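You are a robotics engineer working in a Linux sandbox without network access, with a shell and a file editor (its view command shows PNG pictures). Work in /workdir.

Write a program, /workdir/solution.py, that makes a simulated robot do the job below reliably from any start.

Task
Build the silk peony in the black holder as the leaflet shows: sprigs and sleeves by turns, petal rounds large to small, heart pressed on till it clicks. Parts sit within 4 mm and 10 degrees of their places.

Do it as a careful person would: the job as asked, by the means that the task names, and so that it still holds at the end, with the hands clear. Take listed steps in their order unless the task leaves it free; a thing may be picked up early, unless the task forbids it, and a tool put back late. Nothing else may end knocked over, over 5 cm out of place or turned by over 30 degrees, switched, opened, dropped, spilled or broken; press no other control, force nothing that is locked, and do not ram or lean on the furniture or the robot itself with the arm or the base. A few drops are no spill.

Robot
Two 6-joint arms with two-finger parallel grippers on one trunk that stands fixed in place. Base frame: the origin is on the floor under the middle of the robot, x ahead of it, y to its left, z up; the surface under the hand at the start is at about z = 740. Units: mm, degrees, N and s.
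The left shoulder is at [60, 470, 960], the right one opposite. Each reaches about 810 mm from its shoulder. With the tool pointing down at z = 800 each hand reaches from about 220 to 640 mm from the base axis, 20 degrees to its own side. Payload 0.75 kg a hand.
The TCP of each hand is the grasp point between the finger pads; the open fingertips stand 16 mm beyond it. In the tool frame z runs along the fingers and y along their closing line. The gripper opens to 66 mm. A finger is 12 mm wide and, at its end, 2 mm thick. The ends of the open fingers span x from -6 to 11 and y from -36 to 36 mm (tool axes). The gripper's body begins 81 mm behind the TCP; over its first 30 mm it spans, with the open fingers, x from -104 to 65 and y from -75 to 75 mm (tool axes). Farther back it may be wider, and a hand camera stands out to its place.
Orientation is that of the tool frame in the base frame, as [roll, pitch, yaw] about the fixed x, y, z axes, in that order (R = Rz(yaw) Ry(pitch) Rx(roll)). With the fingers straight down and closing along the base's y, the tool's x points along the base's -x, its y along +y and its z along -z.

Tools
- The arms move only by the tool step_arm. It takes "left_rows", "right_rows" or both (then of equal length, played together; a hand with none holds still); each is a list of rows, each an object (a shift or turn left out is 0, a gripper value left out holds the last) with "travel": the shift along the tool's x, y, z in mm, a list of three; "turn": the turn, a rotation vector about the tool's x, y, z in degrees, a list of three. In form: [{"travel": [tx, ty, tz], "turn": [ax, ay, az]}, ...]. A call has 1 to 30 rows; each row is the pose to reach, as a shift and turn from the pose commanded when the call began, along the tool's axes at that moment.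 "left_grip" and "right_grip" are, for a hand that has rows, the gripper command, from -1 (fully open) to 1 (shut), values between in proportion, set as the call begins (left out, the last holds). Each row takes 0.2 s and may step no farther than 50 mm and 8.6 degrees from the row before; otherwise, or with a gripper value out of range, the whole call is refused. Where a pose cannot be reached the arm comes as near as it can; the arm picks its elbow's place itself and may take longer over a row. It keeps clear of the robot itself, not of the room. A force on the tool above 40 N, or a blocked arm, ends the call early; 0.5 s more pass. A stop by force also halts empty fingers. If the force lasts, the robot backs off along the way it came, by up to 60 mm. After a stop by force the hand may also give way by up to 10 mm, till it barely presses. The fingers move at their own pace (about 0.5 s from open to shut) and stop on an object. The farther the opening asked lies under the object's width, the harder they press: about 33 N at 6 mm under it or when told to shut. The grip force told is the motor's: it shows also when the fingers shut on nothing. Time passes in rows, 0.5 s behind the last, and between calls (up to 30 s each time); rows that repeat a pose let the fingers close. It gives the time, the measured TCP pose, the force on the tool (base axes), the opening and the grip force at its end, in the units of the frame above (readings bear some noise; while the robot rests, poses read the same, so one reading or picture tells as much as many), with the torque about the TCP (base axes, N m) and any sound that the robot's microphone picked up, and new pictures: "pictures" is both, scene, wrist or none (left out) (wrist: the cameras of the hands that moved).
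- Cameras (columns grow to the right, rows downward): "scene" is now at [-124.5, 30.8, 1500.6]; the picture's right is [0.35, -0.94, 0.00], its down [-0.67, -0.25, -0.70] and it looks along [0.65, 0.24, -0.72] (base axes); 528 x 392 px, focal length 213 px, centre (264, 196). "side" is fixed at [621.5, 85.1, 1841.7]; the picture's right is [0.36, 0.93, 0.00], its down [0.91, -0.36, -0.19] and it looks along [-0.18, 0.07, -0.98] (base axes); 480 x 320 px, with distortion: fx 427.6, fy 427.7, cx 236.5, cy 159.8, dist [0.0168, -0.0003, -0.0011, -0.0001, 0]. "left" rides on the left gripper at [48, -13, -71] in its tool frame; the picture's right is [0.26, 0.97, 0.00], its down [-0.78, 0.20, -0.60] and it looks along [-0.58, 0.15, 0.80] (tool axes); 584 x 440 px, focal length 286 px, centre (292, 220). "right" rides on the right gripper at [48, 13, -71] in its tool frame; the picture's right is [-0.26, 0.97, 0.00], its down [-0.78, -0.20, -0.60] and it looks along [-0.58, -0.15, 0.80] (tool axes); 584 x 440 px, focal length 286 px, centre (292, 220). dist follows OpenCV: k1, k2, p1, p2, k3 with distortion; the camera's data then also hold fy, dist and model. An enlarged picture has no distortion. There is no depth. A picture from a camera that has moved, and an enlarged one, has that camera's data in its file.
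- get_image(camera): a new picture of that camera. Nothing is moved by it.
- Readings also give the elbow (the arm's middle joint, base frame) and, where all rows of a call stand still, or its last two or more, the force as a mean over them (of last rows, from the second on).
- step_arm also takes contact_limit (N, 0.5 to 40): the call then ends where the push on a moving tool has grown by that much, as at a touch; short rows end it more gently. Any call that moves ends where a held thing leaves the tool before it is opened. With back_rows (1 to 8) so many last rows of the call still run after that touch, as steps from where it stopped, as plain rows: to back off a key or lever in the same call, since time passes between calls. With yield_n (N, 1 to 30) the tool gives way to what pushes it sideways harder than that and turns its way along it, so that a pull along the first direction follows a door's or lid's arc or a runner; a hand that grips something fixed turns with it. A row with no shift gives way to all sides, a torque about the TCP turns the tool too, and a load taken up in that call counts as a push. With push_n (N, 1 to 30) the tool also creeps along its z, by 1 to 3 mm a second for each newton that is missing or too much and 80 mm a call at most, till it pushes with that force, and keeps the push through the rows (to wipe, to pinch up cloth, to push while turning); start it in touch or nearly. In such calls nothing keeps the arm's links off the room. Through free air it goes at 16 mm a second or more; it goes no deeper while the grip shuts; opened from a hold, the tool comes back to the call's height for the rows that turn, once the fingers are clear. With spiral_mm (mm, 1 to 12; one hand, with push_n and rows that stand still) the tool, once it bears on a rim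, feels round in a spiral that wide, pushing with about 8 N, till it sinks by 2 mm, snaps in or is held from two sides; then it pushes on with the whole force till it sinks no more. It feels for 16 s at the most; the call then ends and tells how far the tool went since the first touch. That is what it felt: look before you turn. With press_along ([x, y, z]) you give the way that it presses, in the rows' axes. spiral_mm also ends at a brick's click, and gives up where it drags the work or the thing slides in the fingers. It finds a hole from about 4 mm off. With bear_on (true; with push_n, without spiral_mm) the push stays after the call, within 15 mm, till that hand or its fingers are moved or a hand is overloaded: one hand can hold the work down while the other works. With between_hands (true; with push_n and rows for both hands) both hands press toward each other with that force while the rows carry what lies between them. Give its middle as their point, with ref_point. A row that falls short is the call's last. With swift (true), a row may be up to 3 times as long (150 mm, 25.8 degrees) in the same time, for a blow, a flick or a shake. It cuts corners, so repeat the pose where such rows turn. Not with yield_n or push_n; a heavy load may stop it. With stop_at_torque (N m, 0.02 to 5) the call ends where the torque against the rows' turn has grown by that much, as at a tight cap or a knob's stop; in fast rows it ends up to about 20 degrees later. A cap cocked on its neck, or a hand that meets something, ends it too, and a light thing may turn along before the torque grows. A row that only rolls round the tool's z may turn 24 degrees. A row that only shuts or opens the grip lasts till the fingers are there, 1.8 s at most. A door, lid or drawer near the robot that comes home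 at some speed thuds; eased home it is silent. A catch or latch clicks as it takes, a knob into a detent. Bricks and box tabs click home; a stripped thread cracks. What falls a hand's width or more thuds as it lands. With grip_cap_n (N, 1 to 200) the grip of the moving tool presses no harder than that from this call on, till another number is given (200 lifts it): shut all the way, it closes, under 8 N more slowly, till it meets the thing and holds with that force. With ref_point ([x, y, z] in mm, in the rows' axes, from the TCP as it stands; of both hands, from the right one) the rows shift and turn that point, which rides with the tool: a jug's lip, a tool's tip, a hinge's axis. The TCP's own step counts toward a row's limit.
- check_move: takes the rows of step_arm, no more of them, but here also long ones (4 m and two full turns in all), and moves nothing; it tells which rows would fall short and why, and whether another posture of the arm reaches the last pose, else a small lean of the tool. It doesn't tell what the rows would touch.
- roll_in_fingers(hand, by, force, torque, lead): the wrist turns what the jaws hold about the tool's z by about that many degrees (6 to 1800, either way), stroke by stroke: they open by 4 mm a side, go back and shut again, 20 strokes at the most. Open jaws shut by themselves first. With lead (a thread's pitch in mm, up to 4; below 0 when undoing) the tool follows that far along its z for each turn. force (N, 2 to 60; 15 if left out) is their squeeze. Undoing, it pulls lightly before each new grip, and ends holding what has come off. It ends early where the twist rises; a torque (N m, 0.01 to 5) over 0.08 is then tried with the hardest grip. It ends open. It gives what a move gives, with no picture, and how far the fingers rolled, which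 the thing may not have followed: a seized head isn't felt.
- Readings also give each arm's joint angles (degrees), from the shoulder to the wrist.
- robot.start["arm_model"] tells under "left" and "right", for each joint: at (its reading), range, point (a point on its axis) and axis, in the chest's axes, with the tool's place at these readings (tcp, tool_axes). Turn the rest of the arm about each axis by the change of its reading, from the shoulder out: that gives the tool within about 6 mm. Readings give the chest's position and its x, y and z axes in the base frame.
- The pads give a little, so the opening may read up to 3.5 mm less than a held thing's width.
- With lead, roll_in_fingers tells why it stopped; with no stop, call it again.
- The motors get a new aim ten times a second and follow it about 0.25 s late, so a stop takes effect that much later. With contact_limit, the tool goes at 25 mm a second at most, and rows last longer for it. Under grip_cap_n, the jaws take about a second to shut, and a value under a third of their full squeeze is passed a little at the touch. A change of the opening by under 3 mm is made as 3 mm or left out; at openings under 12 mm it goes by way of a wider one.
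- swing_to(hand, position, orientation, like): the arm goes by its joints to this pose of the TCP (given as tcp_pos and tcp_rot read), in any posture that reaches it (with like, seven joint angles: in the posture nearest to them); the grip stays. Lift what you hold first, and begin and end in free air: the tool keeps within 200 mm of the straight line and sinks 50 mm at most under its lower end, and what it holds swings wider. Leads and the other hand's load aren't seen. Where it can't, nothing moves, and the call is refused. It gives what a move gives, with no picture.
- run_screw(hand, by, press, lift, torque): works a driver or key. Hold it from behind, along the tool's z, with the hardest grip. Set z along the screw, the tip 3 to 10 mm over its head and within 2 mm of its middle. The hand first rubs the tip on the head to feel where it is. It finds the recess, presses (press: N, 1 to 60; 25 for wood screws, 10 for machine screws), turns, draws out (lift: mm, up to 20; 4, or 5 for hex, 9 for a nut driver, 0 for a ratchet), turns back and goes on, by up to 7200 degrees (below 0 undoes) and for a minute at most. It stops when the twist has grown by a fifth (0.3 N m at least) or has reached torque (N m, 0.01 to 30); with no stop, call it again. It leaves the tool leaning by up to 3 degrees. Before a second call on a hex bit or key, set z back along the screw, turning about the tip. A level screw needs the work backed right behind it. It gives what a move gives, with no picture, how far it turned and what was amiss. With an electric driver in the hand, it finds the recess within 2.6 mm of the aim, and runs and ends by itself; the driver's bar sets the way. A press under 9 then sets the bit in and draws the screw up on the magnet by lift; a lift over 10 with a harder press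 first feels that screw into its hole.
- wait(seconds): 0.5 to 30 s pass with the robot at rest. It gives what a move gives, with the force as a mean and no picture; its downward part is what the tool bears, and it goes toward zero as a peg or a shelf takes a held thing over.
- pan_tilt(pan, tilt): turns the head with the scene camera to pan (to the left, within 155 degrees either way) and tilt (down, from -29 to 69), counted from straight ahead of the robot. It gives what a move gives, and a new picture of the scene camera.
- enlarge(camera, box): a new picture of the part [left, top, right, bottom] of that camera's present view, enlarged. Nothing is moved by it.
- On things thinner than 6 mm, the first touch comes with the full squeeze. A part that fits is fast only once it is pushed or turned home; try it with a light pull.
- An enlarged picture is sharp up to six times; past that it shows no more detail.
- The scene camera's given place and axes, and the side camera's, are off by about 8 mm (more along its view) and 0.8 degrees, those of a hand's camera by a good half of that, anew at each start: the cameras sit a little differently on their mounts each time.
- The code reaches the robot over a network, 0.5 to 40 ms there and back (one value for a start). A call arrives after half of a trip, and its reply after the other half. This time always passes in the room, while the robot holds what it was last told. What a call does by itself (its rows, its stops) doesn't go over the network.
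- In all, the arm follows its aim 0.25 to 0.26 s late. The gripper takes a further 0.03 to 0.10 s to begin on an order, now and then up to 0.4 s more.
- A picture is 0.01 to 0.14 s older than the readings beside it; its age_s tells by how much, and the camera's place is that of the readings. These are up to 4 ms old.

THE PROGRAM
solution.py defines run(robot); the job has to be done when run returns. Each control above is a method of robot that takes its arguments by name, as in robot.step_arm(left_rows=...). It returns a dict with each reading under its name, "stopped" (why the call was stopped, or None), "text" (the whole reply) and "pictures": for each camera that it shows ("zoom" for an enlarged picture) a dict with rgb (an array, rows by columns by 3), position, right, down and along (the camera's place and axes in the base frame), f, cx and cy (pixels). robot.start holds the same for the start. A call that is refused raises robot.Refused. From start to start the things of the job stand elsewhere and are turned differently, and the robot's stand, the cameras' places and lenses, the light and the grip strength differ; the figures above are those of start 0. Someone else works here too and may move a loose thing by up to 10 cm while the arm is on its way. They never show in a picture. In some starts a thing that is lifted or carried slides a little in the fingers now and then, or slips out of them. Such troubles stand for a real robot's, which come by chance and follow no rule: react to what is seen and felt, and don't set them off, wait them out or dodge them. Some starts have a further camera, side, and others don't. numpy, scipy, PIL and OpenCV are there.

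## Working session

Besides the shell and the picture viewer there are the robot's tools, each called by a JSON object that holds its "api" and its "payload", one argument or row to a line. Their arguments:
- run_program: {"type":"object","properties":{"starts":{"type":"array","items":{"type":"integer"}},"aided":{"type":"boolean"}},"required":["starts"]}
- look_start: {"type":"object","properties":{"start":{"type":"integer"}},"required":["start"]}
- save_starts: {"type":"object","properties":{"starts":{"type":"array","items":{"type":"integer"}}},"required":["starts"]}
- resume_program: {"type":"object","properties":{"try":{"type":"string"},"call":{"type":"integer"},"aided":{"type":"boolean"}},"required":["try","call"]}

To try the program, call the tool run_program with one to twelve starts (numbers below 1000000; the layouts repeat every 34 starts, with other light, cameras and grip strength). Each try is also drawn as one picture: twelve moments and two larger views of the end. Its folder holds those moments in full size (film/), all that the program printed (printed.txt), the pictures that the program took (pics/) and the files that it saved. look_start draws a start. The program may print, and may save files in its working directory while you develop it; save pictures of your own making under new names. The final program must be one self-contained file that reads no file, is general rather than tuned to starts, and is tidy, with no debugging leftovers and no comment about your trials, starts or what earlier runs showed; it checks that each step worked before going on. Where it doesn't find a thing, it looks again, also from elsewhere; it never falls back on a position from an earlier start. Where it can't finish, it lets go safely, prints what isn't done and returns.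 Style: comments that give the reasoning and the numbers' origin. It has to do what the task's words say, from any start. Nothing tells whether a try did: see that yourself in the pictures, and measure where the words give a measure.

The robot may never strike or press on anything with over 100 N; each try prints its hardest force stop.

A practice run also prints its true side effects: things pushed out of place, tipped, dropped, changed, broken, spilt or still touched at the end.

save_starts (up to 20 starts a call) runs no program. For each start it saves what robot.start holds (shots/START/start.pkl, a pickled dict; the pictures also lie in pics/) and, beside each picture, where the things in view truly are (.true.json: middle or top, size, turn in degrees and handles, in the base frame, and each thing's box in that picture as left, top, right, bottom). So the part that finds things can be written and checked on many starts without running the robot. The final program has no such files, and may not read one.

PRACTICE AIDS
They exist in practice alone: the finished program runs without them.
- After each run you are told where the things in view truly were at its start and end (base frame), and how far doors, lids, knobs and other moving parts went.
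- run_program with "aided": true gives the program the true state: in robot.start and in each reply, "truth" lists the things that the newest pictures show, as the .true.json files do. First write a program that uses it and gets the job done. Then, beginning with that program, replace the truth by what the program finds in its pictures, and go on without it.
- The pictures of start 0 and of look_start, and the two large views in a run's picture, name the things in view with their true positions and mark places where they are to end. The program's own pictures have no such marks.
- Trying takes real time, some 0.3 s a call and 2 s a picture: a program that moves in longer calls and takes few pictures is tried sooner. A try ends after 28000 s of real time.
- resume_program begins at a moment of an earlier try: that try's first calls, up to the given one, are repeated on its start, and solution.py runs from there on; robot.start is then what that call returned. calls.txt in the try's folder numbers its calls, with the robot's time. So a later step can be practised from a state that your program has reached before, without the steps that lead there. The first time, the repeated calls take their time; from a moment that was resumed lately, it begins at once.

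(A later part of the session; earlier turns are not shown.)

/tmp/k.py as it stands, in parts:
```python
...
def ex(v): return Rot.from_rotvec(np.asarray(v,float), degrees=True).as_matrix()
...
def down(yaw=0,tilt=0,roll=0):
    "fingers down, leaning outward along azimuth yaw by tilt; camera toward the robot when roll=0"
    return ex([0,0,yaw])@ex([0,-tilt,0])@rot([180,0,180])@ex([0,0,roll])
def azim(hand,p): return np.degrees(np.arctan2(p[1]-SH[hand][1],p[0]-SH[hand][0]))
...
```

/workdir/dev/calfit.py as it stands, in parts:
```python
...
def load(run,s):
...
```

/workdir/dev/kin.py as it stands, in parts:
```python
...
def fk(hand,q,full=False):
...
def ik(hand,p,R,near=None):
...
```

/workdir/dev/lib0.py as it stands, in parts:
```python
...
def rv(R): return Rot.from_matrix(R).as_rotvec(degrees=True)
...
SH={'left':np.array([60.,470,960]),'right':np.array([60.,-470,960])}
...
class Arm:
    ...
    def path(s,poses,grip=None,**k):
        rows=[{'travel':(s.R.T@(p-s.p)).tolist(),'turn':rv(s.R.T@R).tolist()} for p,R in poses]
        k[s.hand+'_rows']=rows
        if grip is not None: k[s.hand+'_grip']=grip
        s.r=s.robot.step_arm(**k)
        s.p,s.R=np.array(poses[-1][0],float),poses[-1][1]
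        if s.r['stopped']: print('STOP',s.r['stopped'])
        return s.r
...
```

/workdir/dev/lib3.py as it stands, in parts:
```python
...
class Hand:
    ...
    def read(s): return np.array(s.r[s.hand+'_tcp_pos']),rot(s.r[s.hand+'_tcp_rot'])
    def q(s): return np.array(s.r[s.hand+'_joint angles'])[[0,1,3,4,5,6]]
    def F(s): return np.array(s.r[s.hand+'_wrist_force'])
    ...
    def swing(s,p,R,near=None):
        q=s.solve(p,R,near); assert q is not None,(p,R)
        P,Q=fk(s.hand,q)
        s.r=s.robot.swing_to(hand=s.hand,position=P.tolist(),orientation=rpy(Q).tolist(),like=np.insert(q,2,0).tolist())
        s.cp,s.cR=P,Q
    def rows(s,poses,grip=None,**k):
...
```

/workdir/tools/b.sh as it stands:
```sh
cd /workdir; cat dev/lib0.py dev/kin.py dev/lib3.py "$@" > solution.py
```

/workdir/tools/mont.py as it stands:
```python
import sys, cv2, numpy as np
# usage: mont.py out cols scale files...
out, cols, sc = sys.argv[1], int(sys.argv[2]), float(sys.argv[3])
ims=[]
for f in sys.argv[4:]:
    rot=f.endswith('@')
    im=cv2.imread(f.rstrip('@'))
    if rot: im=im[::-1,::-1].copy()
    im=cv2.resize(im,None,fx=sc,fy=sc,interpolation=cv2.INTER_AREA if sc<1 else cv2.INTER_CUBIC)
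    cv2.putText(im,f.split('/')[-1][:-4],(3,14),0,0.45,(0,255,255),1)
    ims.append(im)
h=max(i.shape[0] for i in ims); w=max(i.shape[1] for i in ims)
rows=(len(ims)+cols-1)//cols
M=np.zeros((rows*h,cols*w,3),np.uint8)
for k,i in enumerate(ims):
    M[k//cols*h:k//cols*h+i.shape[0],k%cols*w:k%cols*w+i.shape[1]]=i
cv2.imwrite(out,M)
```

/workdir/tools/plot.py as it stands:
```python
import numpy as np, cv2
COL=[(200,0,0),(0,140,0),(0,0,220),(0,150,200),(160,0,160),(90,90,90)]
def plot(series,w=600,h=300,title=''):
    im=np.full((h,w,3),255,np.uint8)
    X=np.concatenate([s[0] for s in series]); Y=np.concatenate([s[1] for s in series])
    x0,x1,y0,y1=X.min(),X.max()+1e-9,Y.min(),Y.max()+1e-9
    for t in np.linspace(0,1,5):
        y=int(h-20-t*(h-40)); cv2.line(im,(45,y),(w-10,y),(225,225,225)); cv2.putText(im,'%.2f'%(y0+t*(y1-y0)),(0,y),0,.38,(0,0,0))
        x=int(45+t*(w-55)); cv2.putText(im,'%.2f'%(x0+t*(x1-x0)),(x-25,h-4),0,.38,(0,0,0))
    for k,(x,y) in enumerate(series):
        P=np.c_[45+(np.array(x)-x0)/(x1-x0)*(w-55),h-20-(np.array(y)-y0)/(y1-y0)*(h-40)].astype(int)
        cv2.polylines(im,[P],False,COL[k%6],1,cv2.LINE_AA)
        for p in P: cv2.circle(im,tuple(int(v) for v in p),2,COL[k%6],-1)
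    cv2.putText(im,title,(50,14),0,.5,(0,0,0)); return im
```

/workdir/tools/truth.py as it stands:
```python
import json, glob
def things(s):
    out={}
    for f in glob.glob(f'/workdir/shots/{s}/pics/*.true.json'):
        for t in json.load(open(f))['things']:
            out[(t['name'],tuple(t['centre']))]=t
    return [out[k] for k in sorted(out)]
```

View /workdir/view/a.png

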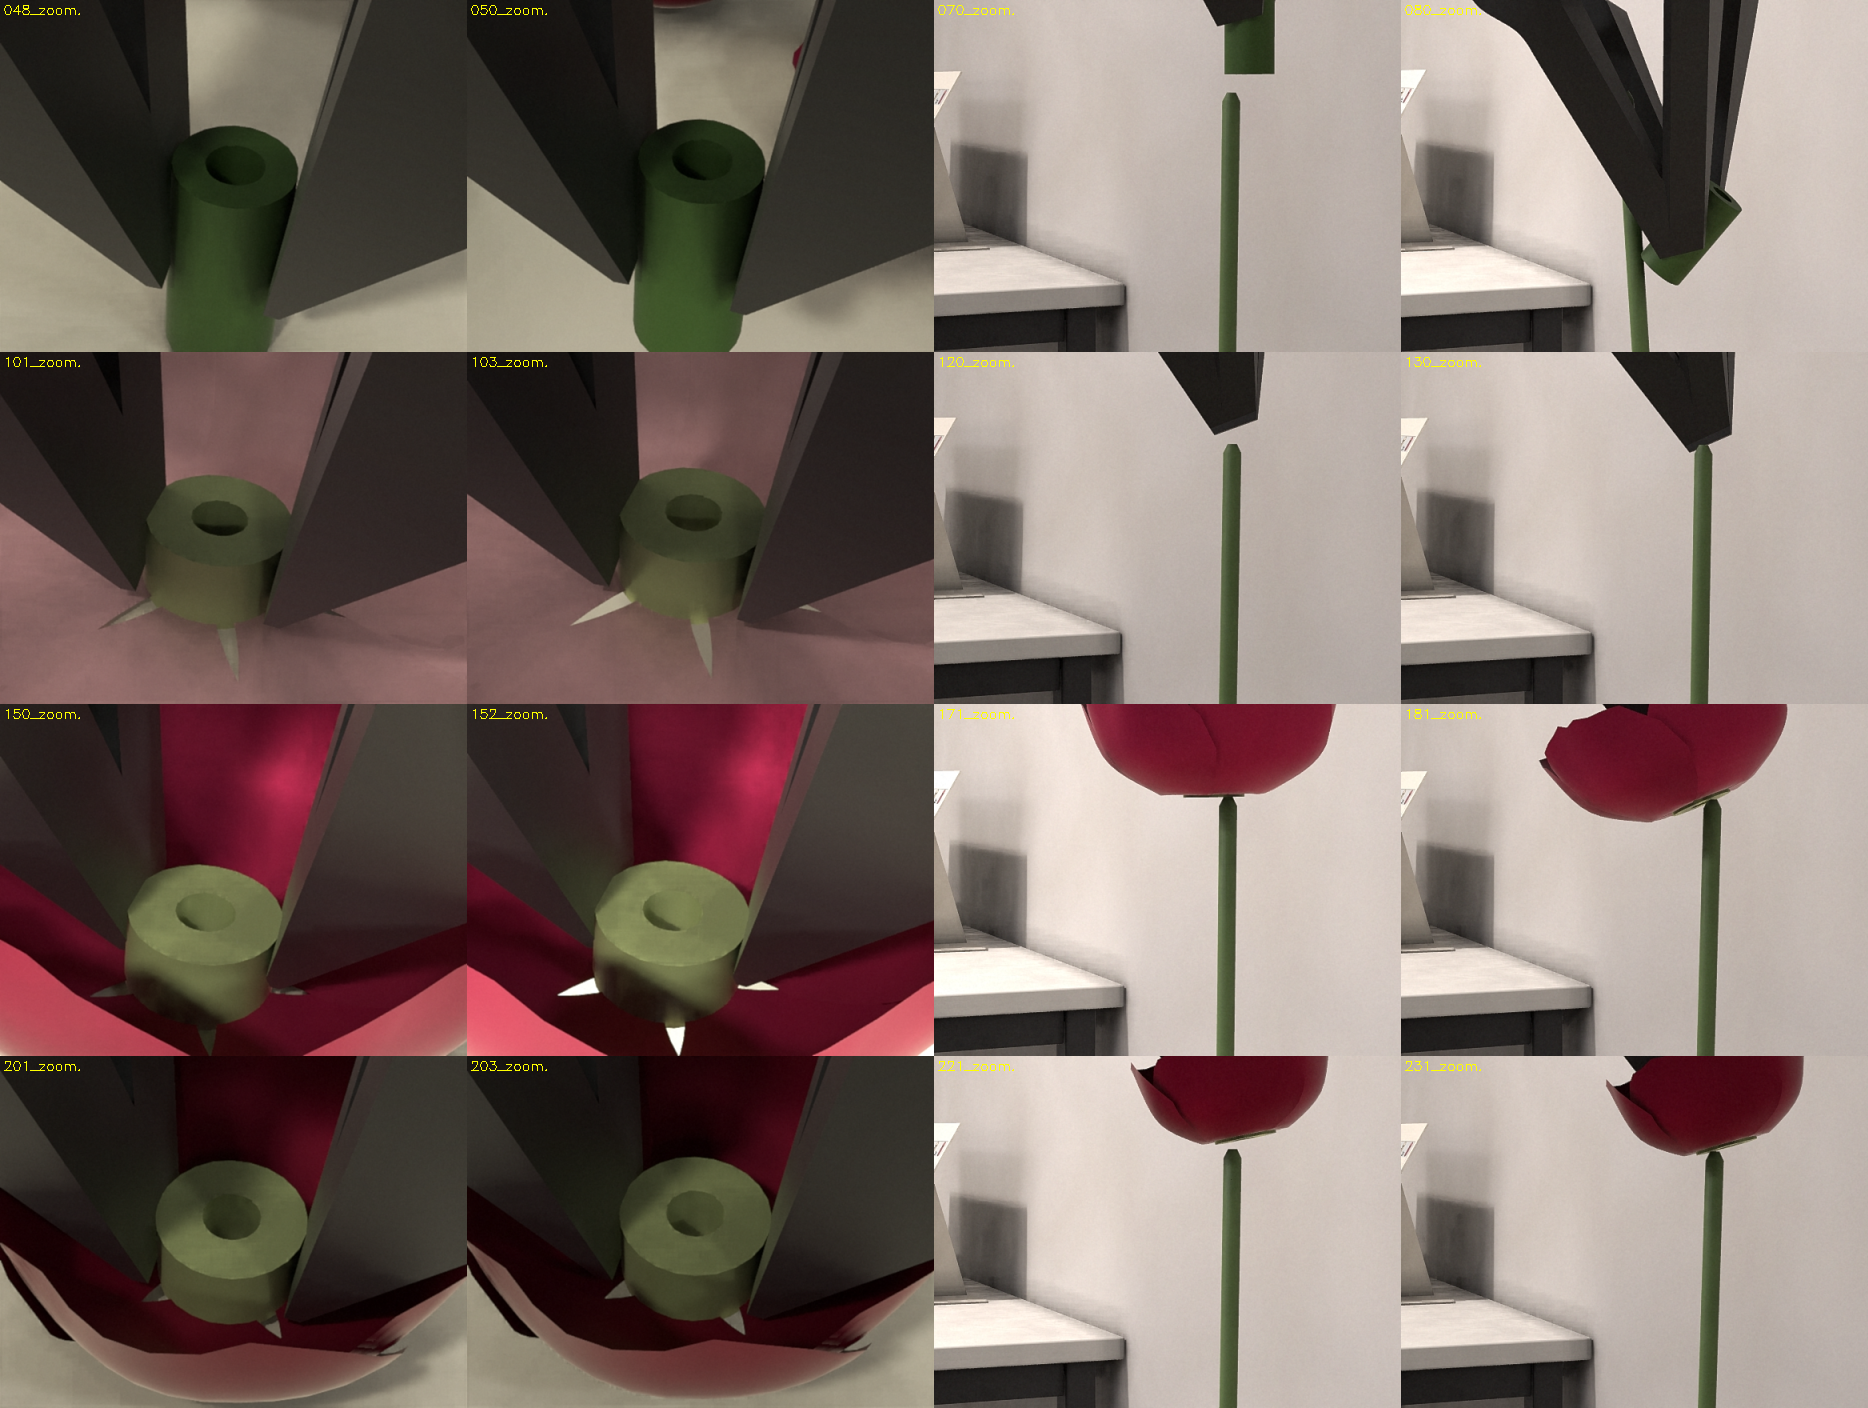

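```bash
cd /workdir; cat > /tmp/p.py <<'EOF'
import sys; sys.path.insert(0,'tools')
from plot import plot
exec(open('dev/lib0.py').read()+open('dev/kin.py').read())
D=np.load('runs/019_start1/ramp.npy'); x=np.arange(len(D))
T=[]
for d in D:
    p,R,ax,pt=fk('left',d[7:13],True); T.append(np.cross(ax,p-pt)@d[13:16]/1000)
T=np.array(T); E=D[:,7:13]-D[:,1:7]
ims=[]
for j in (0,1,2,4):
    k=np.polyfit(E[:,j],T[:,j],1); print(j,k)
    ims+=[plot([(x,T[:,j]),(x,np.polyval(k,E[:,j]))],840,300,f'tau{j+1}')]
cv2.imwrite('view/a.png',np.vstack([np.hstack(ims[i:i+2]) for i in (0,2)]))
EOF
python /tmp/p.py
```

```text
0 [0.78 0.15]
1 [-0.6   0.44]
2 [4.44 0.35]
4 [-2.85  1.48]
```

View /workdir/view/a.png

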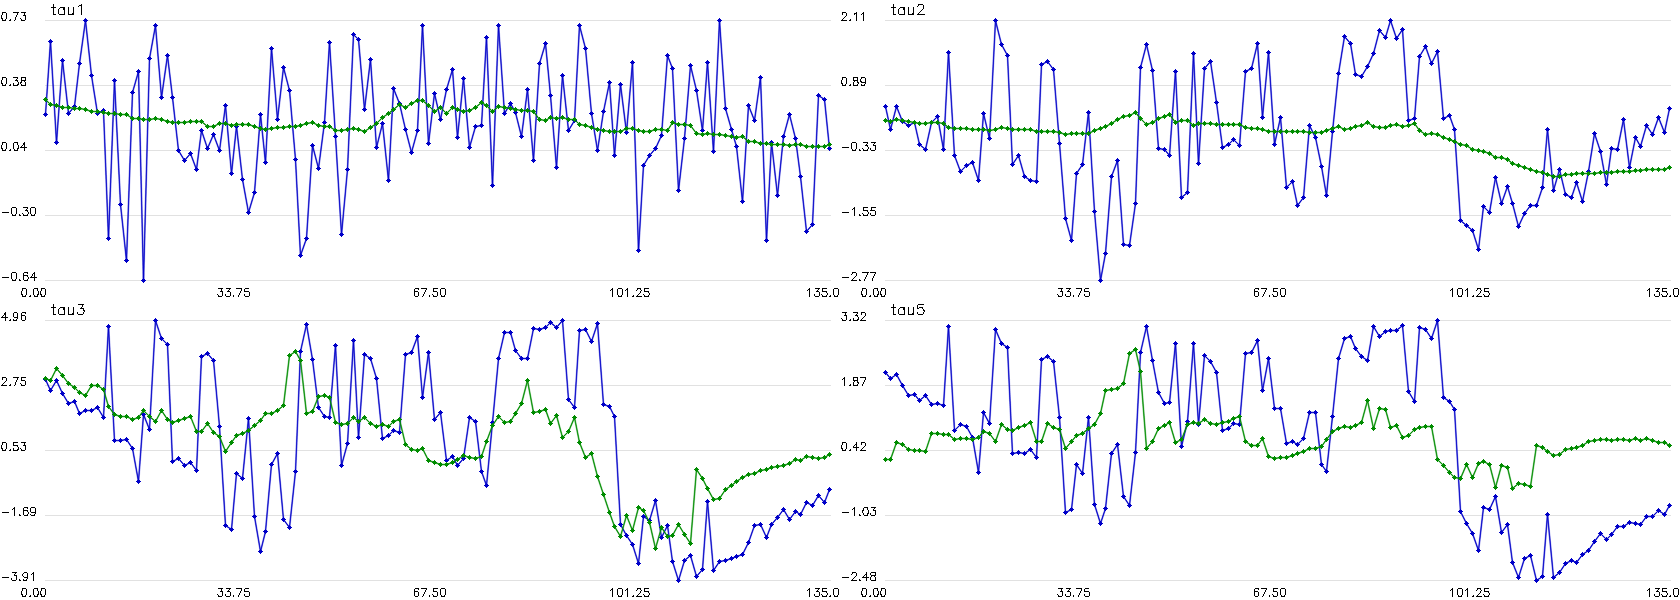

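```bash
cd /workdir; cat > dev/e11.py <<'EOF'
def run(robot):
    L=Hand(robot,'left'); Rr=Hand(robot,'right')
    Rr.swing([330,-450,1050],down())
    p=np.array([500,130,1010.]); az=azim('left',p); R=down(az,25); out=ex([0,0,az])[:,0]; tan=ex([0,0,az])[:,1]
    L.swing(p,R); D=[]
    def rec(k):
        L.r=robot.wait(seconds=1)
        D.append(np.r_[k,ik('left',L.cp,L.cR,L.q()),ik('left',*L.read(),L.q()),L.F(),(L.read()[0]-L.cp)@ex([0,0,az]),L.r['left_ft_torque']])
    for k in range(6): L.rows([(L.cp,L.cR)]); rec(0)
    for k in range(30): L.rows([(L.cp,L.cR@ex([0,0,.05]))]); rec(1)
    for k in range(30): L.rows([(L.cp+[0,0,-.2],L.cR)]); rec(3)
    for k in range(20): L.rows([(L.cp+[0,0,-1],L.cR)]); rec(3)
    for k in range(30): L.rows([(L.cp+tan*.2,L.cR)]); rec(4)
    for k in range(30): L.rows([(L.cp-out*.2,L.cR)]); rec(6)
    np.save('ramp.npy',np.array(D))
EOF
sh tools/b.sh dev/e11.py
```

```text
(no output)
```

{"api": "run_program", "payload": {
  "starts": [1],
  "aided": true
}}

```text
start 1: the program ran to its end; ended at 332 s after 294 calls; force stops 0; side effects: none; picture: runs/021_start1/film.png
truly, at the start (base frame, mm): stem holder middle [510.0, 136.0, 760.0], turned -111.0 degrees; flower stem middle [344.0, 223.0, 757.0], turned 177.0 degrees; leaf sprig middle [451.0, -192.0, 746.0], turned -89.0 degrees; stem sleeve middle [413.0, 84.0, 751.0], turned -35.0 degrees; leaf sprig middle [516.0, -160.0, 746.0], turned 98.0 degrees; stem sleeve middle [451.0, -75.0, 751.0], turned 2.0 degrees; leaf sprig middle [621.0, -186.0, 746.0], turned -88.0 degrees; stem sleeve middle [395.0, -293.0, 751.0], turned -55.0 degrees; calyx middle [470.0, -295.0, 746.0], turned -174.0 degrees; petal round middle [704.0, 463.0, 747.0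], turned -134.0 degrees; petal round middle [473.0, 309.0, 751.0], turned -87.0 degrees; petal round middle [516.0, 472.0, 754.0], turned -66.0 degrees; petal round middle [614.0, 268.0, 754.0], turned -10.0 degrees; petal round middle [641.0, -38.0, 753.0], turned 52.0 degrees; petal round middle [445.0, 6.0, 752.0], turned -20.0 degrees; petal round middle [527.0, 14.0, 750.0], turned 42.0 degrees
truly, at the end (base frame, mm): stem holder middle [510.0, 136.0, 760.0], turned -111.0 degrees; flower stem middle [344.0, 223.0, 757.0], turned 177.0 degrees; leaf sprig middle [451.0, -192.0, 746.0], turned -89.0 degrees; stem sleeve middle [413.0, 84.0, 751.0], turned -35.0 degrees; leaf sprig middle [516.0, -160.0, 746.0], turned 98.0 degrees; stem sleeve middle [451.0, -75.0, 751.0], turned 2.0 degrees; leaf sprig middle [621.0, -186.0, 746.0], turned -88.0 degrees; stem sleeve middle [395.0, -293.0, 751.0], turned -55.0 degrees; calyx middle [470.0, -295.0, 746.0], turned -174.0 degrees; petal round middle [704.0, 463.0, 747.0], turned -134.0 degrees; petal round middle [473.0, 309.0, 751.0], turned -87.0 degrees; petal round middle [516.0, 472.0, 754.0], turned -66.0 degrees; petal round middle [614.0, 268.0, 754.0], turned -10.0 degrees; petal round middle [641.0, -38.0, 753.0], turned 52.0 degrees; petal round middle [445.0, 6.0, 752.0], turned -20.0 degrees; petal round middle [527.0, 14.0, 750.0], turned 42.0 degrees
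```

```bash
cd /workdir; cat > /tmp/p.py <<'EOF'
import sys; sys.path.insert(0,'tools')
from plot import plot
exec(open('dev/lib0.py').read()+open('dev/kin.py').read())
D=np.load('runs/021_start1/ramp.npy'); x=np.arange(len(D))
T=[]
for d in D:
    p,R,ax,pt=fk('left',d[7:13],True); T.append(np.cross(ax,p-pt)@d[13:16]/1000+ax@d[19:22])
T=np.array(T); E=D[:,7:13]-D[:,1:7]
ims=[]; kp=np.radians([43*2,265,227,10*2,37,10.4])
A=E-T/kp
for j in range(6):
    ims+=[plot([(x,E[:,j]),(x,T[:,j]/kp[j]),(x,A[:,j])],840,300,f'{j+1} blue q-u, green tau/kp, red aim-u')]
cv2.imwrite('view/a.png',np.vstack([np.hstack(ims[i:i+2]) for i in (0,2,4)]))
EOF
python /tmp/p.py
```

```text
(no output)
```

View /workdir/view/a.png

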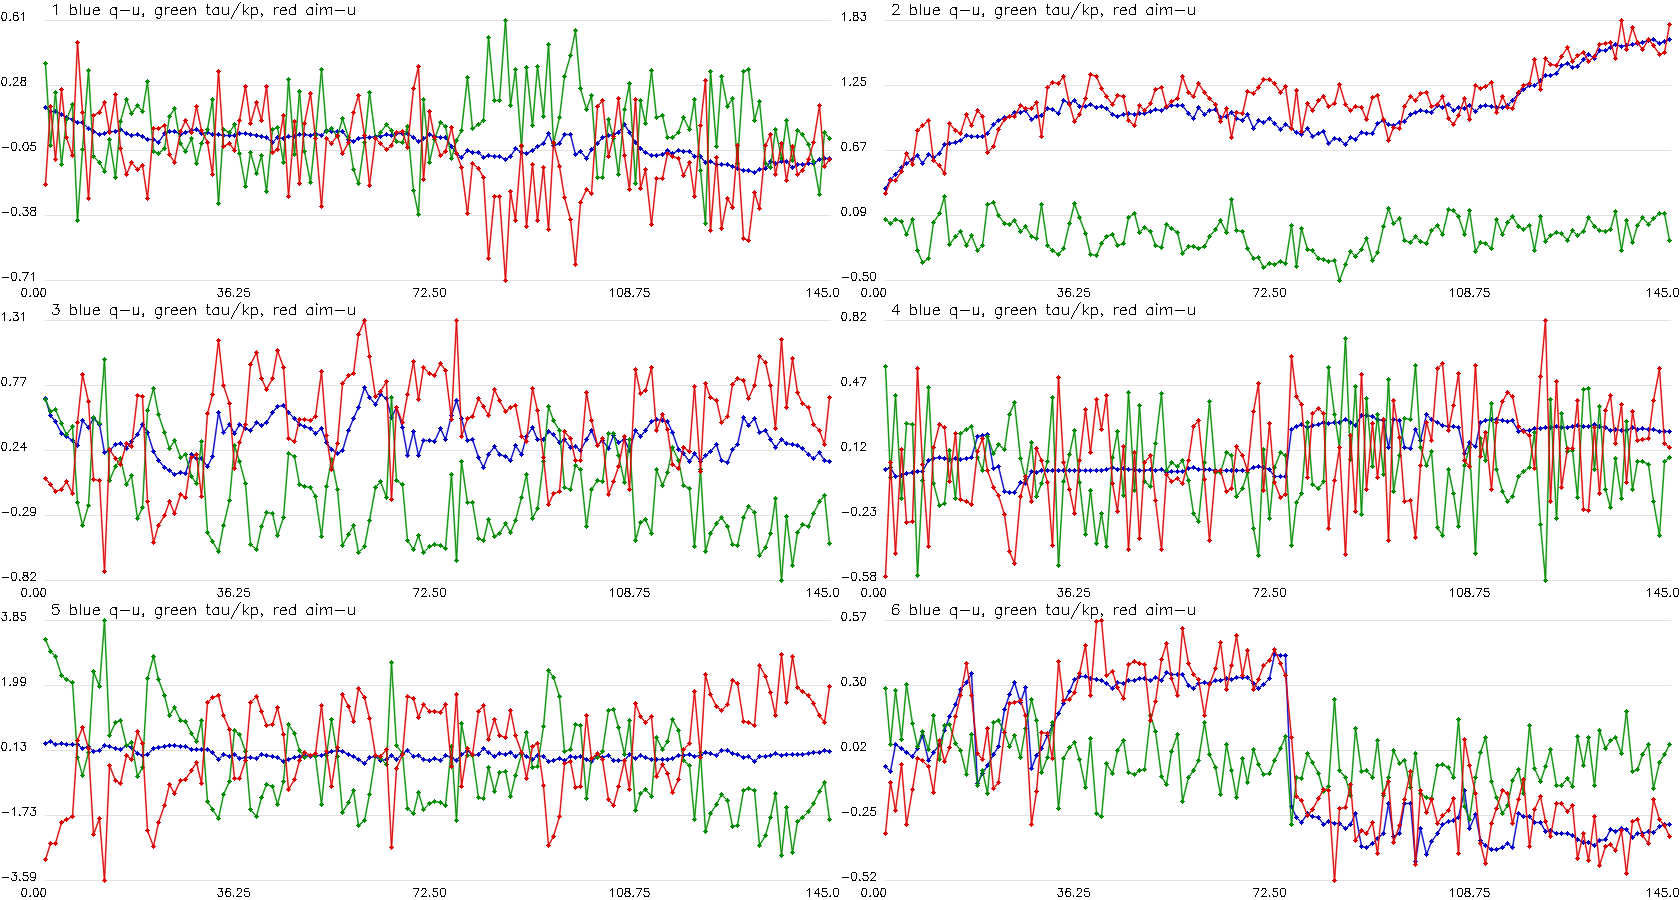

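```bash
cd /workdir; cat dev/e4.py; ls runs/009_start0/pics/*.png | xargs -n1 basename | tr '\n' ' '; python tools/mont.py view/a.png 6 0.55 $(for s in $(seq 0 33); do echo shots/$s/pics/*left.png@; done)
```

```text
def run(robot):
    L=Arm2(robot,'left'); Rr=Arm2(robot,'right')
    Rr.swing([400,-300,1000],down(30,10))
    L.swing([420,120,1000],down(-45,10))
    log=[]
    for g in (-1,-.5,0,.4,.6,1):
        L.go(grip=g,hold=4,pictures='wrist'); print(g,L.r['left_gripper_width'],L.r['left_grip_force'])
        z=robot.enlarge(camera='left',box=[170,90,410,270]); log.append(strip(z))
    L.go(grip=.6,hold=4)
    for roll in (0,90,-45):
        L.goj([420,60,1000],down(-49,0,roll))
        Rr.goj([350,-75,1000],down(55,55)); Rr.show()
        z=robot.get_image(camera='right'); log.append(strip(z))
        z=zoom_at(robot,'right',L.meas()[0]+[0,0,10],200); log.append(z)
    pickle.dump(log,open('fing.pkl','wb'))
000_left.png 000_right.png 000_scene.png 000_side.png 003_left.png 004_zoom.png 005_left.png 007_zoom.png 008_left.png 009_zoom.png 010_left.png 011_zoom.png 012_left.png 014_zoom.png 015_left.png 016_zoom.png 021_right.png 022_right.png 023_zoom.png 026_right.png 027_right.png 028_zoom.png 032_right.png 033_right.png 034_zoom.png [ WARN:0@0.010] global loadsave.cpp:275 findDecoder imread_('shots/0/pics/*left.png'): can't open/read file: check file path/integrity
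Traceback (most recent call last):
  File "/workdir/tools/mont.py", line 8, in <module>
    if rot: im=im[::-1,::-1].copy()
               ~~^^^^^^^^^^^
TypeError: 'NoneType' object is not subscriptable
```

View /workdir/view/a.png

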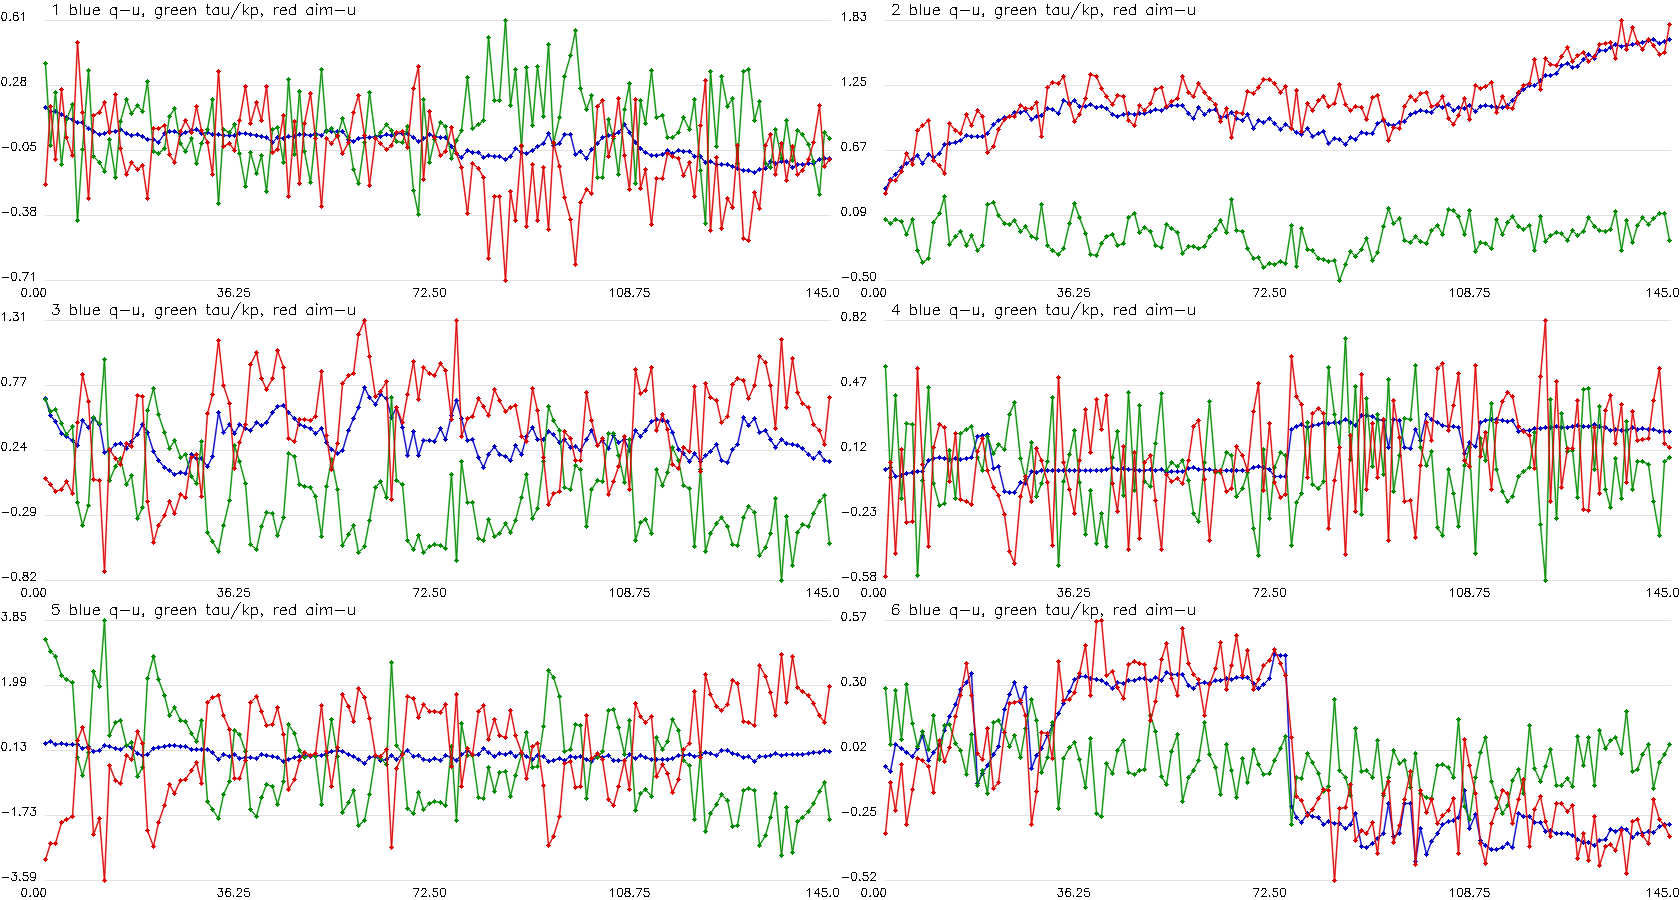

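```bash
cd /workdir; python tools/mont.py view/a.png 7 0.45 $(for s in $(seq 0 33); do echo $(ls shots/$s/pics/*left.png)@; done); P=runs/009_start0/pics;  python tools/mont.py view/b.png 4 0.75 $P/003_left.png@ $P/007_zoom.png@ $P/009_zoom.png@ $P/011_zoom.png@ $P/016_zoom.png@ $P/023_zoom.png@ $P/028_zoom.png@ $P/034_zoom.png@
```

```text
(no output)
```

View /workdir/view/a.png

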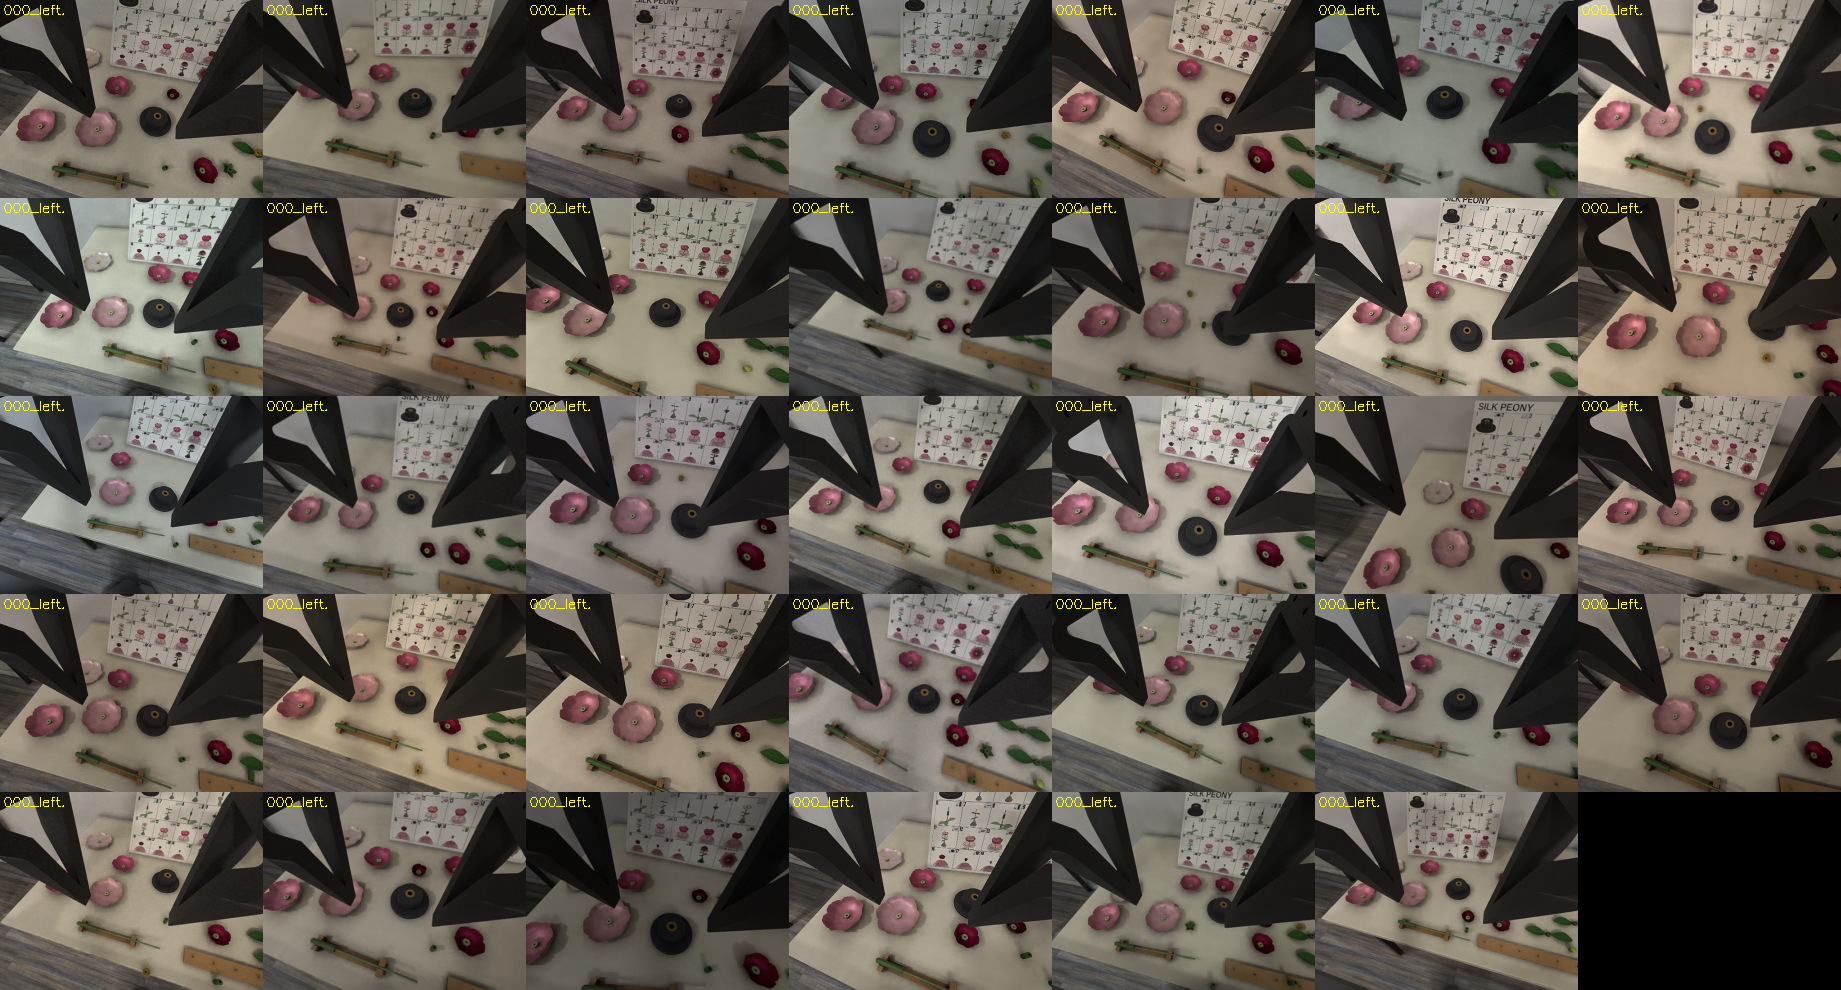

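View /workdir/view/b.png

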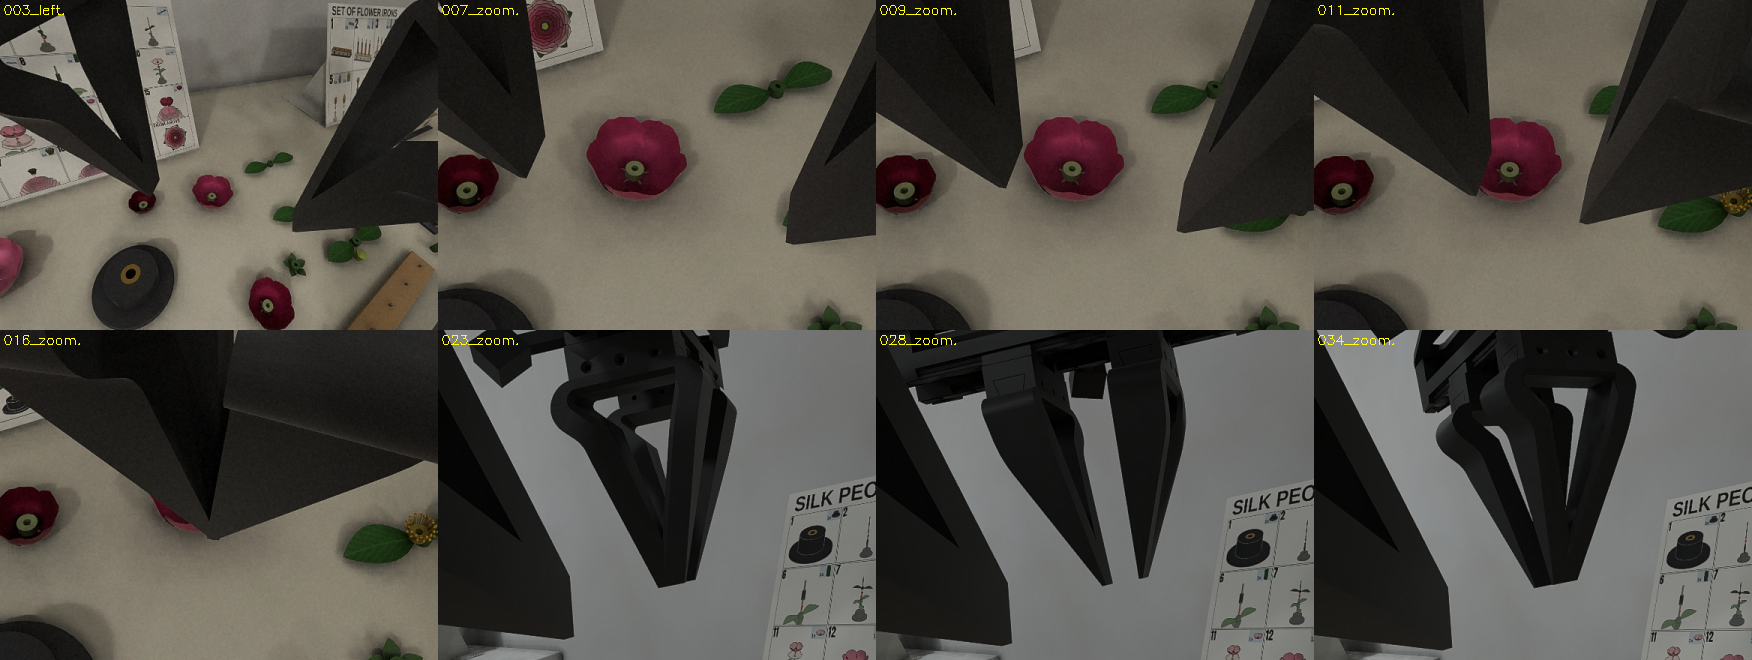

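```bash
cd /workdir; df -h . | tail -1; cat runs/020_start1/pics/048_zoom.json | head -c 600; echo; cat > /tmp/design.py <<'EOF'
import sys; sys.path.insert(0,'tools')
from truth import things
exec(open('dev/lib0.py').read()+open('dev/kin.py').read())
hand=sys.argv[1]; sg=1 if hand=='right' else -1
C=Rot.from_matrix(np.array([[-.26*sg,.97,0],[-.78,-.2*sg,-.6],[-.58,-.15*sg,.8]]).T).as_matrix(); tc=np.array([48,13*sg,-71.])
def model(q,x):
    p,R=fk(hand,q+x[:6]); B=ex(x[9:12]); p=SH[hand]+B@(p-SH[hand])+x[6:9]; R=B@R
    return p,R,p+R@(tc+x[12:15]),R@ex(x[15:18])@C
def px(cp,cR,P): d=(P-cp)@cR; return 286*d[:,:2]/d[:,2:]+[292,220],d[:,2]
lay=[]
for s in (0,1,2,7,14,21,24,31):
    T=things(s); lay.append([(np.r_[t['centre'][:2],747 if t['name']!='stem holder' else 780],t['size'][0]) for t in T if t['name'] in('petal round','stem holder')])
lim={42:42,56:48,70:52,84:56,98:60,112:62,122:62,100:62}
def jac(q,LM):
    P=np.array([l[0] for l in LM]); p,R,cp,cR=model(q,np.zeros(18)); uv,z=px(cp,cR,P)
    d=P-cp; ang=np.degrees(np.arccos(-d[:,2]/np.linalg.norm(d,axis=1))); t=d@R
    free=(uv[:,1]<150+(292-uv[:,0])*sg*-.2)|(np.abs(uv[:,0]-300+sg*15)<45)
    vis=(z>0)&(z<430)&(uv[:,0]>15)&(uv[:,0]<570)&(uv[:,1]>15)&(uv[:,1]<420)&free&(ang<[lim[int(l[1])] for l in LM])
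    J=np.zeros((len(P),2,18+2*len(P)))
    for k in range(18):
        x=np.zeros(18); x[k]=.01; J[:,:,k]=(px(*model(q,x)[2:],P)[0]-uv)/.01
    for k in range(2):
        D=(px(cp,cR,P+np.eye(3)[k]*.01)[0]-uv)/.01
        for i in range(len(P)): J[i,:,18+2*i+k]=D[i]
    J=J[vis].reshape(-1,J.shape[2])/.4; return J.T@J,vis.sum()
rng=np.random.default_rng(0); cand=[]
while len(cand)<500:
    p=np.array([rng.choice(np.arange(280,500,20)),rng.choice(np.arange(-40,460,20)) if hand=='left' else rng.choice(np.arange(-300,80,20)),rng.choice([860,900,950,1000,1050])],float)
    yaw=rng.choice(np.arange(-90,100,15)); tilt=rng.choice([-25,-15,0,15,25]); side=rng.choice([-20,0,0,20])
    R=down(yaw,tilt)@ex([side,0,0]); q=ik(hand,p,R)
    if q is None or q[2]<30 or q[2]>140 or not 25<q[4]<115 or abs(q[5])>120 or abs(q[3])>70: continue
    if max((p+R@v)[0] for v in ([-104,0,-90],[0,75,-90],[0,-75,-90],[0,0,-200]))>570: continue
    cand.append((p,yaw,tilt,side,q,[jac(q,l) for l in lay]))
prior=np.r_[1,1,1,3,3,3,4,4,4,.7,.7,.7,.3,.3,.3,.7,.7,.7]
tests=[ik(hand,np.array([x,y*-sg,765.]),down(azim(hand,[x,y*-sg]),20)) for x,y in((450,300),(600,200),(400,0),(620,450))]
G=[]
for q in tests:
    p0,R0=model(q,np.zeros(18))[:2]; g=[]
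    for k in range(18):
        x=np.zeros(18); x[k]=.01; p,R=model(q,x)[:2]; g.append(np.r_[(p-p0)[2],rv(R@R0.T)[:2]*2]/.01)
    G.append(np.array(g).T)
G=np.vstack(G)
H=[np.diag(np.r_[1/prior**2,np.ones(16)/400]) for l in lay]
def cost(H): return np.mean([np.sqrt(np.trace(G@np.linalg.inv(h)[:18,:18]@G.T)/12) for h in H])
for k in range(12):
    c=min(cand,key=lambda c:cost([h+j[0] for h,j in zip(H,c[5])])); cand=[d for d in cand if d is not c]
    H=[h+j[0] for h,j in zip(H,c[5])]; print(tuple(int(v) for v in(*c[0],*c[1:4])),c[4].round(),[int(j[1]) for j in c[5]],round(cost(H),2))
EOF
python /tmp/design.py left & python /tmp/design.py right > /tmp/r.txt; wait; cat /tmp/r.txt
```

```text
/dev/vda        252G  1.9G   80G   3% /
{"position": [359.1, 124.2, 824.1], "right": [0.4876, 0.8647, -0.1209], "down": [0.5808, -0.2178, 0.7843], "along": [0.6518, -0.4527, -0.6085], "f": 1186.7, "cx": 292.0, "cy": 257.4, "age_s": 0.048}
(420, 340, 1000, -45, 25, -20) [ 26. -12. 120. -16.  43.  -6.] [3, 3, 3, 2, 3, 3, 3, 3] 6.26
(340, 120, 950, -60, 15, -20) [ 60.  11. 101. -24.  56.  15.] [3, 3, 3, 3, 2, 2, 2, 4] 3.01
(440, 280, 1000, -60, 25, 0) [ 19.   1. 103.  19.  57. -49.] [2, 2, 3, 2, 3, 3, 4, 2] 1.72
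(440, 120, 900, 30, -15, 20) [34. 28. 85. 26. 58. 55.] [3, 5, 4, 2, 2, 2, 2, 3] 1.15
(440, 20, 860, 45, -15, 0) [45. 59. 34. 15. 88. 89.] [2, 2, 2, 3, 1, 2, 2, 1] 0.92
(300, 0, 1000, 30, 15, 0) [ 69.  39.  44. -15.  99.  96.] [3, 2, 4, 4, 1, 1, 1, 5] 0.79
(480, 440, 950, -30, 15, 20) [ -7.  15.  96.  26.  73. -49.] [2, 4, 2, 2, 3, 3, 3, 3] 0.72
(440, 240, 860, -15, 25, 0) [ 35.  15. 115. -18.  27.  34.] [1, 2, 1, 0, 2, 2, 2, 1] 0.61
(440, 300, 900, 60, 25, 20) [ 36.   9. 117. -40.  42. 119.] [2, 3, 1, 2, 2, 3, 3, 1] 0.55
(400, 420, 900, -60, 15, -20) [  9.  -7. 135.  -4.  28. -45.] [2, 1, 1, 2, 1, 2, 2, 2] 0.5
(460, 220, 860, 75, 0, -20) [ 30.  44.  63.   5.  92. 104.] [2, 0, 3, 2, 0, 1, 1, 1] 0.47
(480, 240, 860, -90, -15, -20) [ 38.  28.  94. -29.  55. -38.] [0, 1, 2, 2, 1, 1, 2, 2] 0.44
(400, 0, 1000, 45, 25, 0) [56. 29. 64. -5. 63. 12.] [3, 3, 5, 5, 3, 3, 3, 4] 5.94
(440, -180, 1000, 30, 25, 0) [39.  8. 95. -5. 52. 11.] [2, 2, 2, 3, 4, 2, 1, 3] 3.02
(460, 20, 900, 75, 25, 0) [ 47.  47.  51.  13.  60. -32.] [1, 2, 3, 2, 2, 2, 2, 3] 2.13
(480, -100, 1050, 30, 25, -20) [35. 23. 66. 20. 66. -3.] [2, 3, 2, 2, 2, 3, 2, 3] 1.7
(480, -60, 900, -30, 15, 0) [ 49.  53.  37. -15.  87.  80.] [1, 1, 1, 3, 1, 1, 0, 3] 1.45
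(320, 0, 1050, 0, 25, 0) [ 70.  31.  51. -23.  89.  68.] [2, 3, 3, 3, 3, 4, 1, 4] 1.32
(400, -300, 1050, -15, -25, -20) [12. 10. 85. 29. 97. 32.] [2, 2, 3, 3, 2, 2, 1, 3] 1.19
(380, 40, 900, -60, -15, -20) [ 57.  37.  68.   5.  50. 117.] [1, 2, 2, 2, 2, 2, 3, 2] 1.09
(460, -80, 900, -45, -15, -20) [39. 32. 77. 20. 53. 76.] [1, 2, 1, 2, 2, 2, 1, 4] 0.96
(480, -220, 1000, 30, 15, 0) [31. 16. 82. -0. 68.  1.] [1, 4, 2, 4, 3, 1, 0, 4] 0.88
(300, -20, 950, 0, 25, 0) [ 71.  26.  78. -25.  69.  79.] [2, 2, 1, 3, 2, 2, 2, 4] 0.84
(440, -40, 900, 60, 25, 20) [ 55.  31.  81. -26.  44.  14.] [1, 1, 2, 4, 2, 1, 1, 2] 0.79
```

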